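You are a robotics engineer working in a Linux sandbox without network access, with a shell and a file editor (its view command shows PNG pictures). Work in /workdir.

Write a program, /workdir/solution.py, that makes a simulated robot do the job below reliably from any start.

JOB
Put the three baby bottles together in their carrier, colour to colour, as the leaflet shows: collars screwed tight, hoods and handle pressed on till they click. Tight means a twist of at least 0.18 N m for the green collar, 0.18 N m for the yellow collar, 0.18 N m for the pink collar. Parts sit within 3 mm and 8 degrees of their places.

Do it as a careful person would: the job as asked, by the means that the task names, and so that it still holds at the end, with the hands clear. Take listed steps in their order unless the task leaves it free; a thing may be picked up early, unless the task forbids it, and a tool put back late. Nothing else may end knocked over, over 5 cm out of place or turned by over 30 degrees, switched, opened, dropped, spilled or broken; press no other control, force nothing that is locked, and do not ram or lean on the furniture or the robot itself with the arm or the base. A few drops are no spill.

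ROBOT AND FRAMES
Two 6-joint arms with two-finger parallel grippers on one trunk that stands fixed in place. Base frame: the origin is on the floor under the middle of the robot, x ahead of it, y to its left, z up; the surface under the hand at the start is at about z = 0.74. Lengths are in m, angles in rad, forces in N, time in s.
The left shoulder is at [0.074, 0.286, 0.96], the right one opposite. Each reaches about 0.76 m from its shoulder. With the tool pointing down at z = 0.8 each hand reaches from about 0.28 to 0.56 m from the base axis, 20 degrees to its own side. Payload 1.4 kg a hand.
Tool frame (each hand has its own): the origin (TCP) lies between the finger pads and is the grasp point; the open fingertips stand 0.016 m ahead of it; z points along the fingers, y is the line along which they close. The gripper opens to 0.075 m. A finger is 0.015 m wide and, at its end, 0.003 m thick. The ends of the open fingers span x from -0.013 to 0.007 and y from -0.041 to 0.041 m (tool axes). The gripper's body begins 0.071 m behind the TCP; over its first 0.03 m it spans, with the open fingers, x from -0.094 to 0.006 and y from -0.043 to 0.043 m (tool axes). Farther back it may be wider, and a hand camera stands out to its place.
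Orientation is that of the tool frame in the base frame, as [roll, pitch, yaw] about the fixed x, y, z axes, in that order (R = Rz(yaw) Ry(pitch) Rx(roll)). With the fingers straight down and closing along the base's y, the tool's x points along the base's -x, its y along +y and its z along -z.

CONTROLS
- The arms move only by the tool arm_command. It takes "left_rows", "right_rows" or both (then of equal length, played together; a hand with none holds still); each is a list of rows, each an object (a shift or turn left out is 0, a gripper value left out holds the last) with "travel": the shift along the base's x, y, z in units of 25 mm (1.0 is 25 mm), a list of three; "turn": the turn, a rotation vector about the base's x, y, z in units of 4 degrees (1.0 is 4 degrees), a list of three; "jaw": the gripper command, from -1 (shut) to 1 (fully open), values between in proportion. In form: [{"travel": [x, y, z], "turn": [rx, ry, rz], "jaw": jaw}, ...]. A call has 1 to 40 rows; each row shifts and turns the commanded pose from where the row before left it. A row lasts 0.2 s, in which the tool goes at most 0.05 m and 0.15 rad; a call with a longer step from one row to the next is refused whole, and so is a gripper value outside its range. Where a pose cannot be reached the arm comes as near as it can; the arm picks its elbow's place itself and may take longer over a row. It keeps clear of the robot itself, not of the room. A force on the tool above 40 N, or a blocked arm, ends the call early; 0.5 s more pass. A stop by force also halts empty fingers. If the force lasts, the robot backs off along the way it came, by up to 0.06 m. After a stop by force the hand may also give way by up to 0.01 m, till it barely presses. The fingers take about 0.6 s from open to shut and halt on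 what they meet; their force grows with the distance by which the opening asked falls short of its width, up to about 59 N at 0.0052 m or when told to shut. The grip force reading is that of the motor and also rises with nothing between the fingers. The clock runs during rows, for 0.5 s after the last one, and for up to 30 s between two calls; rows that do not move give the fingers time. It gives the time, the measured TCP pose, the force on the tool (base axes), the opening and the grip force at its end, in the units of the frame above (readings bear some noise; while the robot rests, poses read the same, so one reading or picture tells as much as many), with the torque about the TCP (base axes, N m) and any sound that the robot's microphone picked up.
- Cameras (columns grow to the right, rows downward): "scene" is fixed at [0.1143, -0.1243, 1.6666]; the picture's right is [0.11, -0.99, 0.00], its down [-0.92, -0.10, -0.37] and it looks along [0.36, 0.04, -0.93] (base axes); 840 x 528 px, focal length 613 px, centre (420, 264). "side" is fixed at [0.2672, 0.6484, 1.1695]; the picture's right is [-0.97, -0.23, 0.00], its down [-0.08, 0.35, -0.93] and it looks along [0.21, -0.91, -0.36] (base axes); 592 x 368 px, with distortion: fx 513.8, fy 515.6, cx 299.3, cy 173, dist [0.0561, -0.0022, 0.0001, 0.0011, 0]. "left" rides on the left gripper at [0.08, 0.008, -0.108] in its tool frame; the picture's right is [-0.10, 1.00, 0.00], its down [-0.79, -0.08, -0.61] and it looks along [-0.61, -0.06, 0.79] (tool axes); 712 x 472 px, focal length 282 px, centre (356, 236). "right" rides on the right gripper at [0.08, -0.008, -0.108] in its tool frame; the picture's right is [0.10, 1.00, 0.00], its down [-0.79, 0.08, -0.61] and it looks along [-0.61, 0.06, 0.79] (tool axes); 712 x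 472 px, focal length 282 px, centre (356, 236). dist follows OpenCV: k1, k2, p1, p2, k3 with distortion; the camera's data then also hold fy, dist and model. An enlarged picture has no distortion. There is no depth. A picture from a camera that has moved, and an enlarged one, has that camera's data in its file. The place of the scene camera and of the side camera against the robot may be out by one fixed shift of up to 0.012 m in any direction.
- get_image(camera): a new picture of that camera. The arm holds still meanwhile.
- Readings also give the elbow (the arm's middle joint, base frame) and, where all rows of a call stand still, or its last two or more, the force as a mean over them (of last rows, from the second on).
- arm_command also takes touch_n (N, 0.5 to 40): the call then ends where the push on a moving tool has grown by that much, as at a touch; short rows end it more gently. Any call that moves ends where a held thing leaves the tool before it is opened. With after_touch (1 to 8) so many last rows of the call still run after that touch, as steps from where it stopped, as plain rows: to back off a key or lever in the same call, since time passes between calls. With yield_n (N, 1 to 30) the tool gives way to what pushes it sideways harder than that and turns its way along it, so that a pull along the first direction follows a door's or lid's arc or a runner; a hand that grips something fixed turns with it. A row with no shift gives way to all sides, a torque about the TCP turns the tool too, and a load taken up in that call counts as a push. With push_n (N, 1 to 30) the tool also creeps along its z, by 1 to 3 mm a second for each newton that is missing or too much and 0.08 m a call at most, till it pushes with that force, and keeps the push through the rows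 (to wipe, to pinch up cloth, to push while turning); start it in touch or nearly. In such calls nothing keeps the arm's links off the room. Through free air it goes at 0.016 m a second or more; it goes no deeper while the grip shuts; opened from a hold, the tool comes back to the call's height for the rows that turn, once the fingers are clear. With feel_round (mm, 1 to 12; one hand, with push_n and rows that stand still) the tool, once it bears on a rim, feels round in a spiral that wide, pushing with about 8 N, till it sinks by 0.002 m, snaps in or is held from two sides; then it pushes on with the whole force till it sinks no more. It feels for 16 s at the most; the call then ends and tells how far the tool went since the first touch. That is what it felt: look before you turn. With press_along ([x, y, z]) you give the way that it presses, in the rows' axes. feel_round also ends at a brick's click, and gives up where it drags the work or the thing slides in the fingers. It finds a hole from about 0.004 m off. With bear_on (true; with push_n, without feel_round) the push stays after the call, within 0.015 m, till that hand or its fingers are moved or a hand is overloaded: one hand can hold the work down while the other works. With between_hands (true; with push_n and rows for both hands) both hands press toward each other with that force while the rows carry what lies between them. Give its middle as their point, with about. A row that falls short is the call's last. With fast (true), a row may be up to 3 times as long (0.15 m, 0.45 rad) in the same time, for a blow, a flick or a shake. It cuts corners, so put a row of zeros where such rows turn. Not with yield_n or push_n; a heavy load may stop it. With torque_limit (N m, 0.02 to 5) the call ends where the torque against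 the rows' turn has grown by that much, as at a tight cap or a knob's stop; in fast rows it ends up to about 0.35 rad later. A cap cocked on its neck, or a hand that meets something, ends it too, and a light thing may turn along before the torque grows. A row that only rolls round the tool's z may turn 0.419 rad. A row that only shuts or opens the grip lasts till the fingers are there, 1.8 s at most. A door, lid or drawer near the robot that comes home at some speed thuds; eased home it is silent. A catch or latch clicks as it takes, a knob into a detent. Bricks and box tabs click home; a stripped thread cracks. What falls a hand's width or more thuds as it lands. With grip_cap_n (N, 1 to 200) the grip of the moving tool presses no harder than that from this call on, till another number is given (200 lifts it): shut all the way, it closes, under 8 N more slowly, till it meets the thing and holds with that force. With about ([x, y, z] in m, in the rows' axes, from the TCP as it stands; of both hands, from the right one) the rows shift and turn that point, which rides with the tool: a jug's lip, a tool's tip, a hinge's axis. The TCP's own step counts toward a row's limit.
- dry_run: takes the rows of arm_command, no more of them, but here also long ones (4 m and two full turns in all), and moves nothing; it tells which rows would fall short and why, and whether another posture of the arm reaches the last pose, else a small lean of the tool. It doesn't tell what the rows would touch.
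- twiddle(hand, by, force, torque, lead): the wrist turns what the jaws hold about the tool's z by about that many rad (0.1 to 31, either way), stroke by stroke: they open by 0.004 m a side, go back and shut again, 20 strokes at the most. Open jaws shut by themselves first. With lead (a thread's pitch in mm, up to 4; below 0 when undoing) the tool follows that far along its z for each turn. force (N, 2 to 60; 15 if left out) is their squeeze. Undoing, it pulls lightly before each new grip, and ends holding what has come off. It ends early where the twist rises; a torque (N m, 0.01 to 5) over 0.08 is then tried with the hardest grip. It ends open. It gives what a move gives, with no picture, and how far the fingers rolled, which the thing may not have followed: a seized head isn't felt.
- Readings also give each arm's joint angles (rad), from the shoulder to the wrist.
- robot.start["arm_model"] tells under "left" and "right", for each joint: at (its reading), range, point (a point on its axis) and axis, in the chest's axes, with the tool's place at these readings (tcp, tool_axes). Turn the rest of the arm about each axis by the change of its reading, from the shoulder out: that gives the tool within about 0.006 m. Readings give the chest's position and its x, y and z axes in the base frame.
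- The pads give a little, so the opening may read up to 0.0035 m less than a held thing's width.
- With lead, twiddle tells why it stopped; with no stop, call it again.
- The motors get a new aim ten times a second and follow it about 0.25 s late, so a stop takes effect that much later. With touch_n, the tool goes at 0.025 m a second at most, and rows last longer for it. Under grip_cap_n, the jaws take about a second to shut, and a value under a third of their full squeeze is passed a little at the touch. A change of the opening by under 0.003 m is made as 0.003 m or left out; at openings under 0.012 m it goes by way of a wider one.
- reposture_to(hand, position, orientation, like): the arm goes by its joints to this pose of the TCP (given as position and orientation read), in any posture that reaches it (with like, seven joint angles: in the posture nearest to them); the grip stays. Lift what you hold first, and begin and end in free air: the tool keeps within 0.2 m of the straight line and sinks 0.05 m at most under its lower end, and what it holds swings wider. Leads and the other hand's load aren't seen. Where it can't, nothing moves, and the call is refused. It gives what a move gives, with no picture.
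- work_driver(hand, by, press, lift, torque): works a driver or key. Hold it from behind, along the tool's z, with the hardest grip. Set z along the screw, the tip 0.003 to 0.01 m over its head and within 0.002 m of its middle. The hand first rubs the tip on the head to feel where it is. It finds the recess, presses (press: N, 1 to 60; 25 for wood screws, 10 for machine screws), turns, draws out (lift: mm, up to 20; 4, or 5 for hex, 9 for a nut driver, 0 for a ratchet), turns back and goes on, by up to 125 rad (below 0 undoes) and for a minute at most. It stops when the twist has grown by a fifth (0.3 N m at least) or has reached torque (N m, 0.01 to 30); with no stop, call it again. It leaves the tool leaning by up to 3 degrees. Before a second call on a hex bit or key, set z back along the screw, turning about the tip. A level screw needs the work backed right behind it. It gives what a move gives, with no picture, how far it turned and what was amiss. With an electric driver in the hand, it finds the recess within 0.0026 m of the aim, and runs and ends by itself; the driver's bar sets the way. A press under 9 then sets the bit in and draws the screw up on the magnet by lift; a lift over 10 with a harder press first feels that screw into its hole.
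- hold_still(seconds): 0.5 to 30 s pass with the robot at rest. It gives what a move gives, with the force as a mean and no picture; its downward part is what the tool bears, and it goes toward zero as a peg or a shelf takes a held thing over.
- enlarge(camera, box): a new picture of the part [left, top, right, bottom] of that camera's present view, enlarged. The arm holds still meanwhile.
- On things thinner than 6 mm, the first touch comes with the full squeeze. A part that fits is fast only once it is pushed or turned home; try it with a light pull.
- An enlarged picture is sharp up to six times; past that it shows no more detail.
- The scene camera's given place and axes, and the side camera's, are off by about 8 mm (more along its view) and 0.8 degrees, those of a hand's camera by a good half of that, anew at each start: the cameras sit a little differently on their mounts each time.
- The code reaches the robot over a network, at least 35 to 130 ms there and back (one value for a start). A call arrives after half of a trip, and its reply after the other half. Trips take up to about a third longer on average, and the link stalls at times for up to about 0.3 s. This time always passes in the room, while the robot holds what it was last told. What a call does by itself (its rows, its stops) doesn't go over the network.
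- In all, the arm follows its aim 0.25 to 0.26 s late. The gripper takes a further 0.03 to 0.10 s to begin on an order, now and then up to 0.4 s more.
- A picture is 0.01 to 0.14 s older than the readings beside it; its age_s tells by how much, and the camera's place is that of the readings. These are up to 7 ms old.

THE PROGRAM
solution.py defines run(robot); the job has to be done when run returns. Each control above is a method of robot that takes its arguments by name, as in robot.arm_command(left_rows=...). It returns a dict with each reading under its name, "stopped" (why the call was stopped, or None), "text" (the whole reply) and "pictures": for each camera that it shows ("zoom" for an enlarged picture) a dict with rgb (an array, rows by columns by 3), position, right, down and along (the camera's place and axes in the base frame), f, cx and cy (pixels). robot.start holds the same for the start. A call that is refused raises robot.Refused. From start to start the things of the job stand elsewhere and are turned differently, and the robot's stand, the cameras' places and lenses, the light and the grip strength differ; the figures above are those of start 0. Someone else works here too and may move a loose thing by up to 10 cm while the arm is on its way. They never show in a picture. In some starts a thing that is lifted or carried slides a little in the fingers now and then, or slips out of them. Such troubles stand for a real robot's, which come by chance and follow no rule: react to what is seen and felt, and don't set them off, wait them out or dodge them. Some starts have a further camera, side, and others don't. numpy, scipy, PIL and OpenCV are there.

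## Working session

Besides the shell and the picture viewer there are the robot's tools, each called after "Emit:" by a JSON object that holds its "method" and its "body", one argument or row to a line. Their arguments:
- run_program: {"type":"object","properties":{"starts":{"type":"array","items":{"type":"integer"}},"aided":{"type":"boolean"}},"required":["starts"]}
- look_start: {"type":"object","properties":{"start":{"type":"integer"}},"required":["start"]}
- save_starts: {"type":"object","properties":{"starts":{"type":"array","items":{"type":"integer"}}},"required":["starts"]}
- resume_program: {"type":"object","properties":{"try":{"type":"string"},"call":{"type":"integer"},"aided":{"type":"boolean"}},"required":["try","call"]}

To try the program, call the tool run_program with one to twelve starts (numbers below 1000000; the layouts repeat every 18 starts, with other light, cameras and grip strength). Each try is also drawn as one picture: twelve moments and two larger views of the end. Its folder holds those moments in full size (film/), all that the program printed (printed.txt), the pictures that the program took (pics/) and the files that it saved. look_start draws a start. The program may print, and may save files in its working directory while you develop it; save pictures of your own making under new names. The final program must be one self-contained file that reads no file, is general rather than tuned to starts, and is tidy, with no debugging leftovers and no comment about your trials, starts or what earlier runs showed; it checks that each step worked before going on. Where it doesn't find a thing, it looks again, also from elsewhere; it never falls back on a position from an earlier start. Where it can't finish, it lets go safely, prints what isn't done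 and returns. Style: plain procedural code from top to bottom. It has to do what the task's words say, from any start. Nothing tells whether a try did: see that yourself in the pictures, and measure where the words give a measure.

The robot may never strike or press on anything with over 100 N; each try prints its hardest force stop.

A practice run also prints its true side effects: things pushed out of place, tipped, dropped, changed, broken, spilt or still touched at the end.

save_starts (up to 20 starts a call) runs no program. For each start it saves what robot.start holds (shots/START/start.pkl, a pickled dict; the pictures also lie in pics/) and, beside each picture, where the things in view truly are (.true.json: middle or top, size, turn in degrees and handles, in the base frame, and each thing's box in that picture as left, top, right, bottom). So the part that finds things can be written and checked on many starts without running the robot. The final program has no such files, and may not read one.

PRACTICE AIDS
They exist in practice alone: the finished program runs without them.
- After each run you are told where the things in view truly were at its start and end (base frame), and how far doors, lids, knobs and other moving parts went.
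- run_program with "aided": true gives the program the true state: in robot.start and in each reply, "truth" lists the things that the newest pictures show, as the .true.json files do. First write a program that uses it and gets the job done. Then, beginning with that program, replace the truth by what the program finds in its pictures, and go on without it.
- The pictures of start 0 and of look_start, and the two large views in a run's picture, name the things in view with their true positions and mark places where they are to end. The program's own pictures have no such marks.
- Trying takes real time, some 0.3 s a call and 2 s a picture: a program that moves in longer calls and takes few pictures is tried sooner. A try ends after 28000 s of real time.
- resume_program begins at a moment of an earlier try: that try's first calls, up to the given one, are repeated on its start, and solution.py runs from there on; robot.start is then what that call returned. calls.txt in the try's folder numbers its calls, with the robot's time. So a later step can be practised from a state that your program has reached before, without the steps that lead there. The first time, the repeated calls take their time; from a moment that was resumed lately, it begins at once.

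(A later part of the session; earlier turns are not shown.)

```bash
cd /workdir; cat src/c_estimate.py
```

```text
from b_shapes import *
# ---------------------------------------------------------------- the running estimate
# One Kalman filter holds the errors of both arms, of the cameras' mounts and of every part's pose.

JITTER = np.array([4, 3, 3, 4, 4, 4]) * 1e-3
ARM_ERRORS = np.r_[0.015, 0.012, 0.015, 0.08, 0.035, 0.09,   # joint offsets
                   0, 0.001, 0.002, 0.006, 0.012, 0,         # sag for each N m of load
                   JITTER,                                   # play, which changes as a joint moves
                   0.03, 0.006, 0.006, 0.008, 0.01, 0]       # place and lean of the arm's base
USUAL_SAG = np.array([0, 0, 0, 0.011, 0.025, 0])
MOUNT_ERRORS = {'scene': [0.008, 0.008, 0.014, 0.012, 0.012, 0.012], 'left': [0.004, 0.004, 0.006, 0.005, 0.005, 0.005]}
MOUNT_ERRORS['right'] = MOUNT_ERRORS['left']

# a finger in mm: tool x, distance from its inner face, tool z
FINGER_OUTSIDE = np.array([(6.5, 0, 16.5), (6.5, 2.7, 16.5), (6.5, 7.5, -10.4), (6.5, 20.8, -42)]) * MM
FINGER_INSIDE = np.array([(-4.6, 0, 16), (-13, 0, 8), (-26, 0.5, -8), (-40, 1.9, -20)]) * MM
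# its cross-sections: tool z, x of the back edge, thickness
FINGER_SLICES = np.array([(16.5, -5, 2.7), (8, -13, 4.3), (-10.4, -29, 7.5), (-48, -80, 23.5), (-62, -94, 23.5)]) * MM


def new_slot(sigmas):
    """Adds unknowns to the estimate and gives their place in it."""
    size, count = len(job['x']), len(sigmas)
    job['x'], job['P'] = np.pad(job['x'], (0, count)), np.pad(job['P'], (0, count))
    job['P'][size:, size:] = np.diag(np.square(sigmas))
    return slice(size, size + count)


def camera_pose(picture):
    axes = np.array([picture['right'], picture['down'], picture['along']]).T
    return pose(picture['position'], Rotation.from_matrix(axes).as_matrix())


def start_estimate():
    job.update(x=np.zeros(0), P=np.zeros((0, 0)), parts=[], mount={})
    job['arm slot'] = {hand: new_slot(ARM_ERRORS) for hand in HANDS}
    job['mount slot'] = {camera: new_slot(sigmas) for camera, sigmas in MOUNT_ERRORS.items()}
    for hand in HANDS:
        job['x'][job['arm slot'][hand]][6:12] = USUAL_SAG
        ahead = pose(arm_base(hand) + [0.33, 0, -0.06], leaning(0, 0))   # here the errors all but cancel at the fingertips
        T, J = hand_frame(hand, ahead)
        measure((adjoint(pose(-T[:3, 3])) @ J)[:3], (ahead - T)[:3, 3], [0.003] * 3)
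    for camera in MOUNT_ERRORS:
        picture = job['robot'].get_image(camera=camera)['pictures'][camera]
        carrier = read_pose(camera) if camera in HANDS else np.eye(4)
        job['mount'][camera] = {'T': inverse(carrier) @ camera_pose(picture), 'f': picture['f'], 'whites': [white_of(picture['rgb'])],
                                'centre': np.array([picture['cx'], picture['cy']]), 'size': np.array(picture['rgb'].shape[1::-1])}


def hand_frame(hand, reading=None):
    """The true tool pose for a reading, and how it depends on the unknowns. With no hand, the base frame."""
    J = np.zeros((6, len(job['x'])))
    if hand not in HANDS:
        return np.eye(4), J
    reading = read_pose(hand) if reading is None else reading
    arm, slot = posture(hand, reading), job['arm slot'][hand]
    joints = np.c_[np.eye(6), np.diag(gravity_load(arm)), np.eye(6)]
    base = adjoint(pose(arm_base(hand)))
    errors = job['x'][slot]
    J[:, slot] = np.c_[joint_twists(arm).T @ joints, base]
    return screw(base @ errors[18:]) @ turned_by(arm, joints @ errors[:18], reading), J


def tool_pose(hand):
    return hand_frame(hand)[0]


def joints_for(hand, poses):
    """What the joints read when the tool truly has one or many poses, and how far that is from the arm's limits."""
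    errors = job['x'][job['arm slot'][hand]]
    arm = true = posture(hand, inverse(screw(adjoint(pose(arm_base(hand))) @ errors[18:])) @ poses)
    for _ in range(2):
        angles = true['angles'] - errors[:6] - errors[6:12] * gravity_load(arm) - errors[12:18]
        arm = posture(hand, tool_at(hand, angles))
    return angles, np.minimum(0.15 * np.minimum(angles - JOINT_LOW - 0.03, JOINT_HIGH - angles - 0.03).min(-1), true['stretch'])


def reading_for(hand, T):
    return within_limits(hand, joints_for(hand, T)[0])


def reach_slack(hand, poses):
    return joints_for(hand, poses)[1]


def all_frames():
    return {holder: hand_frame(holder) for holder in HANDS + (None,)}


def riding(frame, local, slot):
    """Pose and dependence on the unknowns of something that rides on a frame."""
    T, J = frame[0] @ local @ screw(job['x'][slot]), frame[1].copy()
    J[:, slot] += adjoint(T)
    return T, J


def part_frame(part, frames=None):
    return riding(frames[part['holder']] if frames else hand_frame(part['holder']), part['local'], part['slot'])


def part_pose(part):
    return part_frame(part)[0]


def camera_frame(camera, frames=None):
    frame = frames[camera if camera in HANDS else None] if frames else hand_frame(camera)
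    return riding(frame, job['mount'][camera]['T'], job['mount slot'][camera])


def add_part(kind, colour, T, sigmas, holder=None):
    """A new part; its pieces are (shape, colour, foot in the part's frame)."""
    if kind == 'carrier':
        pieces = [('ring', tint, foot) for tint, foot in RING_AT.items()] + [('peg', 'white', PEG_AT)]
    else:
        pieces = [(kind, 'pale ' + colour if kind in ('bottle', 'hood') else colour, np.zeros(3))] if kind in SHAPES else []
    return {'slot': new_slot(sigmas), 'kind': kind, 'colour': colour, 'name': f'{colour} {kind}', 'pieces': pieces,
            'holder': holder, 'local': T, 'loose': True, 'seen': 0, 'fit': 0.0, 'guesses': [], 'balks': [], 'shifts': 0}


def riders(part):
    """The parts that go along when this one moves."""
    return [other for other in job['parts'] if part['kind'] == 'carrier' and not other['loose']]


def loosen(part, sigmas, pivot=np.zeros(3)):
    """Allows for the part having shifted along its own axes, and turned about them round a pivot."""
    change = np.zeros((len(job['x']), 6))
    change[part['slot']] = adjoint(pose(pivot)) * sigmas
    for rider in riders(part):
        change[rider['slot']] = adjoint(inverse(part_pose(rider)) @ part_pose(part)) @ change[part['slot']]
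    job['P'] += change @ change.T


def put_at(part, T, sigmas):
    """Forgets what was known of a part's pose and takes it to be at T."""
    slot = part['slot']
    job['x'][slot] = job['P'][slot] = job['P'][:, slot] = 0
    part.update(holder=None, local=T)
    loosen(part, sigmas)


def pass_to(part, holder):
    """From now on the part rides on this hand or, with None, stays where it is."""
    T, J = part_frame(part)
    carrier, carrier_J = hand_frame(holder)
    change = np.eye(len(job['x']))
    change[part['slot']] = adjoint(inverse(T)) @ (J - carrier_J)
    job['P'] = change @ job['P'] @ change.T
    job['x'][part['slot']] = 0
    part.update(holder=holder, local=inverse(carrier) @ T)


def measure(J, miss, sigmas):
    """Takes in that J times the unknowns' errors equals miss."""
    gain = np.linalg.solve(J @ job['P'] @ J.T + np.diag(np.square(sigmas)), J @ job['P']).T
    job['x'] = job['x'] + gain @ miss
    job['P'] = job['P'] - gain @ J @ job['P']
    job['P'] = (job['P'] + job['P'].T) / 2


def stands_at(part, height):
    """Takes in that a part stands upright with its foot at this height."""
    T, J = part_frame(part)
    measure((adjoint(pose(-T[:3, 3])) @ J)[2:5], np.r_[height - T[2, 3], np.cross(T[:3, 2], UP)[:2]], [0.2 * MM, 0.002, 0.002])


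def joints_moved(hand, angles):
    """Forgets the play of each joint as far as it has turned."""
    kept = np.exp(-np.sqrt(abs(angles) / 0.3))
    index = job['arm slot'][hand].start + 12 + np.arange(6)
    job['x'][index] *= kept
    job['P'][index] *= kept[:, None]
    job['P'][:, index] *= kept
    job['P'][index, index] += JITTER ** 2 * (1 - kept ** 2)


# ---------------------------------------------------------------- fitting the estimate to a picture

def slab_corners(i):
    return np.array([(x, y, z) for z, back, thick in FINGER_SLICES[i:i + 2] for x in (back, 6.5 * MM) for y in (0, thick)])


FINGER_HULLS = [ConvexHull(slab_corners(i)).equations for i in range(len(FINGER_SLICES) - 1)]
PALM_HULL = ConvexHull([(x, y, z) for x in (-0.094, 0.009) for y in (-0.048, 0.048) for z in (-0.056, -0.1)]).equations


def hull_covers(hull, points, eye):
    at_eye, at_point = hull[:, :3] @ eye + hull[:, 3] - 0.6 * MM, points @ hull[:, :3].T + hull[:, 3] - 0.6 * MM
    crossing = at_eye / np.where(abs(at_eye - at_point) < 1e-9, 1e-9, at_eye - at_point)
    enter = np.where(at_eye > 0, np.where(at_point > 0, 2, crossing), 0).max(1)
    return enter < np.where((at_eye <= 0) & (at_point > 0), crossing, 1).min(1)


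def hands_cover(frames, points, eye):
    """Which points the grippers hide from the eye."""
    hidden = np.zeros(len(points), bool)
    for hand in HANDS:
        local = apply(inverse(frames[hand][0]), np.r_[[eye], points])
        hidden |= hull_covers(PALM_HULL, local[1:], local[0])
        for sign in (-1, 1):
            finger = local * [1, sign, 1] - [0, opening(hand) / 2, 0]
            for hull in FINGER_HULLS:
                hidden |= hull_covers(hull, finger[1:], finger[0])
    return hidden


def finger_outline(hand):
    rows = []
    for sign in (-1, 1):
        for corners, outward, counts in ((FINGER_OUTSIDE, [0, sign, 1], (3, 14, 16)), (FINGER_INSIDE, [-0.3, -sign, 0], (4, 8, 6))):
            corners = (corners + [0, opening(hand) / 2, 0]) * [1, sign, 1]
            for start, end, count in zip(corners, corners[1:], counts):
                points = np.linspace(start, end, count + 2)[1:-1]
                rows.append(np.c_[points, np.tile(np.r_[unit(end - start), outward], (count, 1))])
    rows = np.concatenate(rows)
    return {'points': rows[:, :3], 'along': rows[:, 3:6], 'outward': rows[:, 6:], 'bore': np.zeros(len(rows), bool)}


def moved(edge, T):
    return dict(edge, points=apply(T, edge['points']), along=edge['along'] @ T[:3, :3].T, outward=edge['outward'] @ T[:3, :3].T)


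def solids(frames):
    """Every piece of every part as (part, shape, colour, foot, axis)."""
    found = []
    for part in job['parts']:
        T = part_frame(part, frames)[0]
        found += [(part, SHAPES[shape], colour, apply(T, foot), T[:3, 2]) for shape, colour, foot in part['pieces']]
    return found


def visible_edges(view, part, frames, pieces, border=2):
    """The outlines of a part's pieces that the camera should see, as (colour, outline in the part's frame)."""
    if part['kind'] == 'fingers':
        return [('black', finger_outline(part['holder']))]
    T, eye = part_frame(part, frames)[0], view['T'][:3, 3]
    edges = []
    for name, colour, foot in part['pieces']:
        shape, foot, axis = SHAPES[name], apply(T, foot), T[:3, 2]
        middle = foot + axis * shape['height'] / 2
        pixel, depth = project(view, middle)
        size = np.hypot(shape['radius'], shape['height'] / 2)
        if not in_picture(view, pixel, depth, border - 1.5 * view['f'] * size / max(depth, 0.02)):
            continue
        edge = outline(shape, foot, axis, eye, max(0.8 * MM, 3 * depth / view['f']))
        if part['holder'] and len(part['pieces']) == 1 and opening(part['holder']) > 0.7 * SOFT_WIDTHS.get(name, 1):
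            across = frames[part['holder']][0][:3, 1]
            squash = max(0, 1 - opening(part['holder']) / SOFT_WIDTHS[name])
            edge['points'] -= squash * np.outer((edge['points'] - foot) @ across, across)
        edge = only(edge, in_picture(view, *project(view, edge['points']), border))
        for _, other, _, other_foot, other_axis in pieces:
            off = other_foot + other_axis * other['height'] / 2 - middle
            close = np.linalg.norm(np.cross(off, unit(eye - middle))) < size + np.hypot(other['radius'], other['height'] / 2)
            if close and len(edge['points']) and not (other is shape and np.allclose(other_foot, foot)):
                edge = only(edge, ~covers(other, other_foot, other_axis, edge['points'], eye, 0.2 * MM))
        edge = only(edge, ~hands_cover(frames, edge['points'], eye))
        if len(edge['points']) >= 4:
            edges.append((colour, moved(edge, inverse(T))))
    return edges


def colour_map(view, colour):
    if colour not in view:
        view[colour] = likeness(view['rgb'], colour)
    return view[colour]


def refresh(views):
    """Brings the pictures' camera poses up to date with the estimate, and gives the hands' frames."""
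    frames = all_frames()
    for view in views:
        view['T'], view['J'] = camera_frame(view['camera'], frames)
    return frames


def rough_fit(view, parts):
    """Shifts the parts' outlines over the picture, as far as their places are in doubt, till they cover their colours."""
    frames = refresh([view])
    pieces = solids(frames)
    edges = [visible_edges(view, part, frames, pieces, -20) for part in parts]
    shown = [(part, edge) for part, edge in zip(parts, edges) if edge and part['kind'] != 'handle']   # white shows nowhere by its tint
    for group in [[pair for pair in shown if pair[0]['holder'] is None]] + [[pair] for pair in shown]:
        outlines, slopes = [], []
        for part, edge in group:
            T, J = part_frame(part, frames)
            outlines += [(colour, moved(each, T)) for colour, each in edge]
            middle = outlines[-1][1]['points'].mean(0)
            slopes.append(misfit(view, np.array([middle, middle]), {'normals': np.eye(2), 'goal': 0})[1] @ (J - view['J']))
        if not group:
            continue
        slope = np.mean(slopes, axis=0)
        doubt = slope @ job['P'] @ slope.T
        radius = min(3.5 * np.sqrt(np.linalg.eigvalsh(doubt)[1]), 150)
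        if radius < 10:
            continue
        grid = np.linspace(-radius, radius, 31)
        shifts, depth = np.stack(np.meshgrid(grid, grid), -1).reshape(-1, 2), max(2, radius / 15)
        score, count = np.zeros(len(shifts)), 0
        for colour, edge in outlines:
            pixels, normals = (values[::2, None] for values in edge_normals(view, edge))
            inside, outside = (sample(colour_map(view, colour), pixels + sign * depth * normals + shifts) for sign in (-1, 1))
            score, count = score + (inside * (1 - outside)).sum(0), count + len(pixels)
        score = score / count - 0.012 * (shifts @ np.linalg.inv(doubt + 4 * np.eye(2)) * shifts).sum(1)
        if score.max() > 0.25 and count >= 10:
            measure(slope, shifts[score.argmax()], [1 + depth] * 2)
            frames = refresh([view])


def model_error(view, T):
    """How far one picture can mislead about a part's pose, as a twist's covariance."""
    ray = T[:3, 3] - view['T'][:3, 3]
    distance, ray = np.linalg.norm(ray), unit(ray)
    error = np.diag([(0.1 * MM + 0.15 * distance / view['f']) ** 2] * 3 + [0.004 ** 2] * 3)
    error[:3, :3] += np.outer(ray, ray) * (0.005 * distance) ** 2
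    A = adjoint(pose(T[:3, 3]))
    return A @ error @ A.T


def sights_of(views, parts):
    """Each part in each picture that should show it."""
    frames = refresh(views)
    pieces = solids(frames)
    return [{'view': view, 'part': part} for view in views for part in parts if visible_edges(view, part, frames, pieces)]


def fine_fit(sights, x0, reaches):
    """Draws the outlines onto the pictures' edges. Gives the new covariance and counts the points that are seen and that fit."""
    P, size = job['P'], 6 * len(sights)
    views, slack = list({id(sight['view']): sight['view'] for sight in sights}.values()), np.zeros(size)
    frames = refresh(views)
    for number, reach in enumerate(reaches):
        pieces = solids(frames)
        for i, sight in enumerate(sights):
            if number % 2 == 0:
                sight['edges'] = visible_edges(sight['view'], sight['part'], frames, pieces)
            T = screw(slack[6 * i:6 * i + 6]) @ part_frame(sight['part'], frames)[0]
            sight['matches'] = [dict(match_edges(sight['view'], moved(edge, T), colour, reach), points=edge['points'])
                                for colour, edge in sight['edges']]
        for spread in reach * np.array([0.5, 0.3, 0.2]):
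            M, H, S, pull = np.zeros((size, len(x0))), np.zeros((size, size)), np.zeros((size, size)), np.zeros(size)
            for i, sight in enumerate(sights):
                view, block, (T, J) = sight['view'], slice(6 * i, 6 * i + 6), part_frame(sight['part'], frames)
                M[block], S[block, block] = J - view['J'], model_error(view, T)
                tolerance = 1 + 0.2 * MM * view['f'] / np.linalg.norm(T[:3, 3] - view['T'][:3, 3])
                scale = max(spread, 0.6 * tolerance)
                sight['seen'] = sight['good'] = 0
                for match in sight['matches']:
                    miss, slope = misfit(view, apply(screw(slack[block]) @ T, match['points']), match)
                    weight = match['weight'] / (1 + (miss / scale) ** 2) ** 2 / (2 * scale) ** 2
                    H[block, block] += slope.T @ (slope * weight[:, None])
                    pull[block] += slope.T @ (weight * miss)
                    sight['seen'] += len(miss)
                    edges, tinted = (((abs(miss) < tolerance) & (match['weight'] > least)).sum() for least in (0.3, 0.38))
                    sight['good'] += min(edges, 2 * tinted)
            system = np.eye(size) + H @ (M @ P @ M.T + S)
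            share = np.linalg.solve(system, pull + H @ (M @ (job['x'] - x0) + slack))
            job['x'], slack = x0 + P @ M.T @ share, S @ share
            frames = refresh(views)
    P = P - P @ M.T @ np.linalg.solve(system, H @ M @ P)
    return (P + P.T) / 2


def tally(part, sights):
    """Notes how many points of a part's outline the pictures should show, and what share of them they do."""
    seen, good = (sum(sight[count] for sight in sights if sight['part'] is part) for count in ('seen', 'good'))
    part.update(seen=seen, fit=good / max(seen, 1))
    part['per'] = [(sight['view']['camera'], round(sight['good'] / max(sight['seen'], 1), 2), sight['seen']) for sight in sights if sight['part'] is part]  # DEV


def observe(views, parts, reaches=None):
    """Updates the estimate from pictures of one moment; what doesn't fit is left out. With reaches, only near by, in pixels."""
    x0, P0 = job['x'].copy(), job['P']
    if reaches is None:
        for view in views:
            rough_fit(view, parts)
        reaches = (16, 10, 6, 4, 3)
    job['P'] = P0
    sights = used = sights_of(views, parts)
    while used:
        P = fine_fit(used, x0, reaches)
        fitting = [sight for sight in used if sight['good'] > 0.5 * sight['seen'] and sight['seen'] >= 12]
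        if len(fitting) == len(used):
            job['P'] = P
            break
        used, reaches = fitting, (4,)
    else:
        job['x'] = x0
    for part in parts:
        tally(part, sights)


def refit(views, part, mover, sigmas, pivot):
    """Seeks a part that may have shifted with the mover, and tipped about a pivot, from many leans. Keeps a clearly better fit."""
    best = (part['fit'], part['seen'], job['x'], job['P'].copy())
    least, sights = max(part['fit'] + 0.1, 0.6), sights_of(views, [part])
    loosen(mover, sigmas, pivot)
    x0, P0 = job['x'], job['P']
    leans = [(1, angle) for angle in range(0, 360, 90)] + [(2, angle) for angle in range(0, 360, 45)] if sigmas[3] > 0.05 else []
    for size, angle in [(0, 0)] + leans if sights else []:
        job['x'], job['P'] = x0.copy(), P0
        job['x'][part['slot']] += adjoint(pose(pivot))[:, 3:] @ (size * sigmas[3] * level(angle * DEG))
        for view in views:
            rough_fit(view, [part])
        job['P'] = P0
        P = fine_fit(sights, x0, (24, 16, 10, 6, 4, 3))
        tally(part, sights)
        if part['fit'] > max(best[0], least) and part['seen'] >= 30:
            best = (part['fit'], part['seen'], job['x'], P)
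        if best[0] > 0.85:
            break
    part['fit'], part['seen'], job['x'], job['P'] = best


def listen(reply):
    job['clicks'] += any(sound in str(reply.get('heard')) for sound in ('click', 'snap'))
    return reply


def take_picture(camera, box=None):
    """A picture, or an enlarged part of it."""
    if box is None:
        picture = listen(job['robot'].get_image(camera=camera))['pictures'][camera]
        job['mount'][camera]['whites'].append(white_of(picture['rgb']))
    else:
        picture = listen(job['robot'].enlarge(camera=camera, box=np.ravel(box).tolist()))['pictures']['zoom']
    white = np.median(job['mount'][camera]['whites'], axis=0)
    return {'camera': camera, 'T': camera_frame(camera)[0], 'f': picture['f'], 'centre': np.array([picture['cx'], picture['cy']]) - 0.5,
            'rgb': np.minimum(picture['rgb'] / (255 * white), 1 / white.max()).astype(np.float32)}


def close_up(camera, middle, reach):
    """A picture that shows all within reach of a point, as large as it can."""
    mount = job['mount'][camera]
    pixel, depth = project(dict(mount, T=camera_frame(camera)[0]), middle)
    half = mount['size'] / 2 * np.clip(2 * mount['f'] * reach / max(depth, 0.02) / mount['size'][1], 1 / 6, 1)
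    centre = np.clip(pixel, half, mount['size'] - half)
    return take_picture(camera, [centre - half, centre + half])


def sharp_picture(camera):
    """The camera's whole view, put together from four enlarged quarters."""
    width, height = job['mount'][camera]['size'] / 2
    tiles = [[take_picture(camera, [x, y, x + width, y + height]) for x in (0, width)] for y in (0, height)]
    return dict(tiles[0][0], rgb=np.vstack([np.hstack([tile['rgb'] for tile in row]) for row in tiles]))
```

```bash
cd /workdir; cat dev/hooks.py stub.py dev/t_f69.py dev/t_find2.py; sed -n 1,40p dev/t_look.py; cat lg.sh m.sh
```

```text
from tools import *
import tools,traceback,os
KEEP=True
class Counting:
    def __init__(s,r,n=0): s.r=r; s.n=n; s.start=r.start; s.Refused=r.Refused; s.truth=None; s.spent={}
    def __getattr__(s,k):
        def f(**a):
            s.n+=1; t=time.time(); r=getattr(s.r,k)(**a); c=s.spent.setdefault(k,[0,0]); c[0]+=1; c[1]+=time.time()-t
            if r.get('truth'): s.truth=r['truth']
            return r
        return f
def fmt(a):
    if isinstance(a,np.ndarray): return np.array2string(a,precision=3 if abs(a).max()<1.3 and a.size==3 or a.size==2 and abs(a).max()<.8 else 1,suppress_small=True)
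    if isinstance(a,float): return ('%.4f' if abs(a)<.08 else '%.2f')%a
    if isinstance(a,dict): return ' '.join(f'{k}={fmt(v)}' for k,v in a.items())
    return str(a)
def install(robot,n=0,pictures=True):
    R=Counting(robot,n); log=open('log.txt','w'); T0=time.time()
    def hook(*a,view=None,quiet=False,truth=None,checkpoint=None,keep=False):
        if keep:
            if KEEP and (len(keep)>1 or any(p['holder'] for p in job['parts'])): tools.keep(keep,'%03d'%(job.get('n',0)+1))
            return
        s=' '.join(fmt(x) for x in a)
        if view is not None:
            if pictures or not quiet: draw(view,f'c{R.n} '+s[:60])
            s+=f" [v{job.get('n')} {view['camera']} "+' '.join(f"{p['kind'][:2]}{f:.2f}/{n}" for p in job['parts'] for c,f,n in p.get('per',[]) if c==view['camera'] and n and (view['f']>400 and view['camera']!='scene' or f<.5))+']'
        if truth is not None and R.truth:
            tp=[t for t in truth_parts(R.truth) if t[0]==truth['kind'] and t[1]==truth['colour']]
            if tp:
                t=min(tp,key=lambda t:np.linalg.norm(t[2][:3,3]-part_pose(truth)[:3,3]))[3]; s+=f" TRUE {t['centre'][:2]} z{t['foot_top_z'][0]} y{t['yaw']} t{t['tilt']}"
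        if checkpoint:
            d={k:v for k,v in job.items() if k not in('robot','dev','reply')}; d['last']={k:v for k,v in job['reply'].items() if k not in('pictures','truth')}
            pickle.dump(d,open(f'c{R.n}.pkl','wb')); s+=f' <{checkpoint} c{R.n}>'
        print(f"{time.time()-T0:.0f}s c{R.n} t{job['reply']['t']:.0f}",s,file=log,flush=True)
        if a and isinstance(a[0],str) and a[0].split()[0].isupper() and a[0]!='REPLY': print(f'c{R.n}',s[:200])
    job['dev']=hook
    return R,log,T0
def restore(R,path):
    d=pickle.load(open(path,'rb')); job.update(d); job.update(robot=R,reply=d['last'])
def guarded(f,robot,path=None,pictures=True):
    R,log,T0=install(robot,int(os.path.basename(path)[1:-4]) if path else 0,pictures)
    if path: restore(R,path)
    try: f(R)
    except Exception: s=traceback.format_exc(); print(s[-500:]); print(s,file=log)
    print('real %.0fs'%(time.time()-T0),'calls',R.n,'cpu %.0f'%time.process_time(),'rss',__import__('resource').getrusage(0).ru_maxrss//1000); log.close()
import sys; sys.path.insert(0,'/workdir/dev')
import hooks, i_steps
def run(robot): hooks.guarded(i_steps.run,robot)
from t_find2 import *
from t_look import ck
from tools import draw
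run='/workdir/runs/052_start69'
ck(run+'/c611.pkl'); job.pop('dev',None)
for h in HANDS: setpose(h,rest_pose(h),.075)
b=the('bottle','green'); job['parts'].remove(b); b['loose']=True
print([(k,c,f) for k,c,f in b['pieces']])
v=picture(run+'/pics/690_right.png','right'); joints_moved('right',np.ones(6)); observe([v],job['parts'])
v=picture(run+'/pics/691_zoom.png','right'); v['T']=camera_frame('right')[0]
area=np.array([.459,-.012])+np.array([[-.05],[.05]])
pl=places_for(v,b,True,area)
for s,T in pl[:8]:
    ok=can_rest(b,T); x,P=job['x'].copy(),job['P'].copy()
    f=try_place(v,b,T,True,(12,8,5,3),keep=False); g=try_place(v,b,T,True,(20,14,9,5,3),keep=False)
    print('%.2f'%s,middle_of(b,T).round(3),T[:3,2].round(2),ok,"%.2f %.2f"%(f,g),b['per'])
"""true and false finds of the handle in the survey's pictures"""
from t_look import *
import re,os,f_find
def picture(f,camera):
    d=json.load(open(f[:-3]+'json')); rgb=cv2.imread(f)[:,:,::-1]; white=np.median(job['mount'][camera]['whites'],0)
    if camera in HANDS: setpose(camera,camera_pose(d)@inverse(job['mount'][camera]['T']),0.075)
    return {'camera':camera,'T':camera_frame(camera)[0],'f':d['f'],'centre':np.array([d['cx'],d['cy']])-.5,'rgb':np.minimum(rgb/(255*white),1/white.max()).astype(np.float32)}
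def load_first(run):
    c=min(int(os.path.basename(f)[1:-4]) for f in glob.glob(run+'/c*.pkl')); d=pickle.load(open(f'{run}/c{c}.pkl','rb')); job.clear(); job.update(d); job['reply']=d['last']; upgrade()
    for h in HANDS: setpose(h,rest_pose(h),.075)
    return c
if __name__=='__main__':
  fallen=sys.argv[1]=='f'
  for run in sys.argv[2:]:
    run='/workdir/runs/'+run; c=load_first(run); pics=sorted((int(os.path.basename(f).split('_')[0]),f) for f in glob.glob(run+'/pics/*.png')); pics=[f for n,f in pics if 3<n<c]
    out=run[-7:]; t0=time.time()
    for f in [None]+[f for f in pics if 'zoom' not in f][:4:(3 if fallen else 1)]:
        load_first(run); h=the('handle'); true=part_pose(h); job['parts'].remove(h)
        if f is None:
            t=[picture(g,'scene') for g in pics if 'zoom' in g and np.linalg.norm(np.array(json.load(open(g[:-3]+'json'))['position'])[2]-1.66)<.2][:4]
            v=dict(t[0],rgb=np.vstack([np.hstack([t[0]['rgb'],t[1]['rgb']]),np.hstack([t[2]['rgb'],t[3]['rgb']])]))
        else:
            cam=f.split('_')[-1][:-4]; v=picture(f,cam); joints_moved(cam,np.ones(6))
        observe([v],job['parts']); v['T']=camera_frame(v['camera'])[0]; T_,F_=[0],[(0,0,0,0)]
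        places=(p for p in places_for(v,h,fallen,TABLE_AREA) if p[0]>.5 and can_rest(h,p[1]))
        for score,T in itertools.islice(places,16):
            x,P=job['x'].copy(),job['P'].copy()
            ok=try_place(v,h,T,fallen,(12,8,5,3) if fallen else (5,3))
            if ok:
                E=part_pose(h); job['parts'].remove(h)
                if np.linalg.norm((E-true)[:3,3])<.02 and E[2,2]>.9: T_.append(ok)
                else: F_.append((ok,score,round(E[2,2],2),E[:2,3].round(2)))
            job.update(x=x,P=P)
        b=max(F_,key=lambda a:a[0]); out+=f" | {v['camera'][0]} T{max(T_):.2f}"+(f" F{b[0]:.2f} s{b[1]:.2f} z{b[2]} {b[3]} n{len(F_)-1}" if b[0] else '')
    print(out,'%.0fs'%(time.time()-t0),flush=True)
from sim import *
import os,re
def upgrade():
    for m in job['mount'].values(): m.setdefault('whites',[m.get('white')])
    for p in job['kit']: p.setdefault('shifts',0)
    job.setdefault('started',set()); job.pop('dev',None)
def ck(f): d=pickle.load(open(f,'rb')); job.clear(); job.update(d); job['reply']=d['last']; upgrade()
if __name__=='__main__':
 for run in sorted(glob.glob('/workdir/runs/049*')):
  for c in re.findall(r'<over c(\d+)>',open(run+'/log.txt').read()):
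    ck(f'{run}/c{c}.pkl'); p=[p for p in job['parts'] if p['holder']][0]; h=p['holder']; o=OTHER[h]
    if p['kind'] not in sys.argv[1].split(','): continue
    if p['kind'] in('handle','bottle'): seat=make_seat(p['kind'],the('carrier'),p['colour'])
    else: seat=make_seat(p['kind'],min([b for b in job['parts'] if b['kind']=='bottle'],key=lambda b:np.linalg.norm((part_pose(b)-part_pose(p))[:2,3])))
    mid=seat_point(seat)+seat['meets']*UP; pts=mid+block(*[(-10,0,10)]*3); parts=[p,seat['base']]
    old=tool_pose(o); oldyaw=np.arctan2(*tool_pose(h)[1::-1,2]); setpose(o,rest_pose(o))
    y=best_yaw(p,GRIPS[p['kind']],seat); T=hold_pose(in_hand(p),seat_point(seat)+(seat['clears']+.018)*UP,y); setpose(h,reading_for(h,T))
    t=time.time(); L=best_lookout(o,parts,mid); t=time.time()-t
    ah=unit((mid-camera_frame(h)[0][:3,3])*[1,1,0])
    def d(T): return f"hid {hidden_shares(o,T[None],pts,parts)[0]:.2f} asd {np.linalg.norm(np.cross((T@job['mount'][o]['T'])[:3,2],ah)):.2f} q{np.degrees(posture(o,T)['angles'][3:]).round().astype(int)} d{np.linalg.norm(T[:3,3]-mid):.2f}"
    print(run[-2:],c,p['kind'][:2],h[0],f"yaw {(oldyaw-heading(h,mid))/DEG:.0f}->{(y-heading(h,mid))/DEG:.0f}",'old',d(old),'| new',d(L[0]) if L else None,'%.1fs'%t)
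#!/bin/bash
# lg.sh run [from-call] [to-call] : log without picture lines
f=$(ls -d runs/$1* | head -1)/log.txt
awk -v a=${2:-0} -v b=${3:-99999} '{c=substr($2,2)+0; if(c>=a&&c<=b)print}' $f | grep -v -E "${SKIP:-^[0-9]+s c[0-9]+ t[0-9]+ +(\[v|tried|travel)}" | sed 's/np.float64//g; s/  */ /g' | cut -c1-${W:-170}
#!/bin/bash
# m.sh run cols scale n1 n2 ... : montage of debug pictures
r=$1; c=$2; s=$3; shift 3; f=""
for n in "$@"; do f="$f $(ls runs/$r/v$(printf %03d $n).jpg)"; done
python3 -c "
import sys; sys.path.insert(0,'dev')
from mont import mont
mont(sys.argv[1:],$c,'view/a.png',$s)" $f
```

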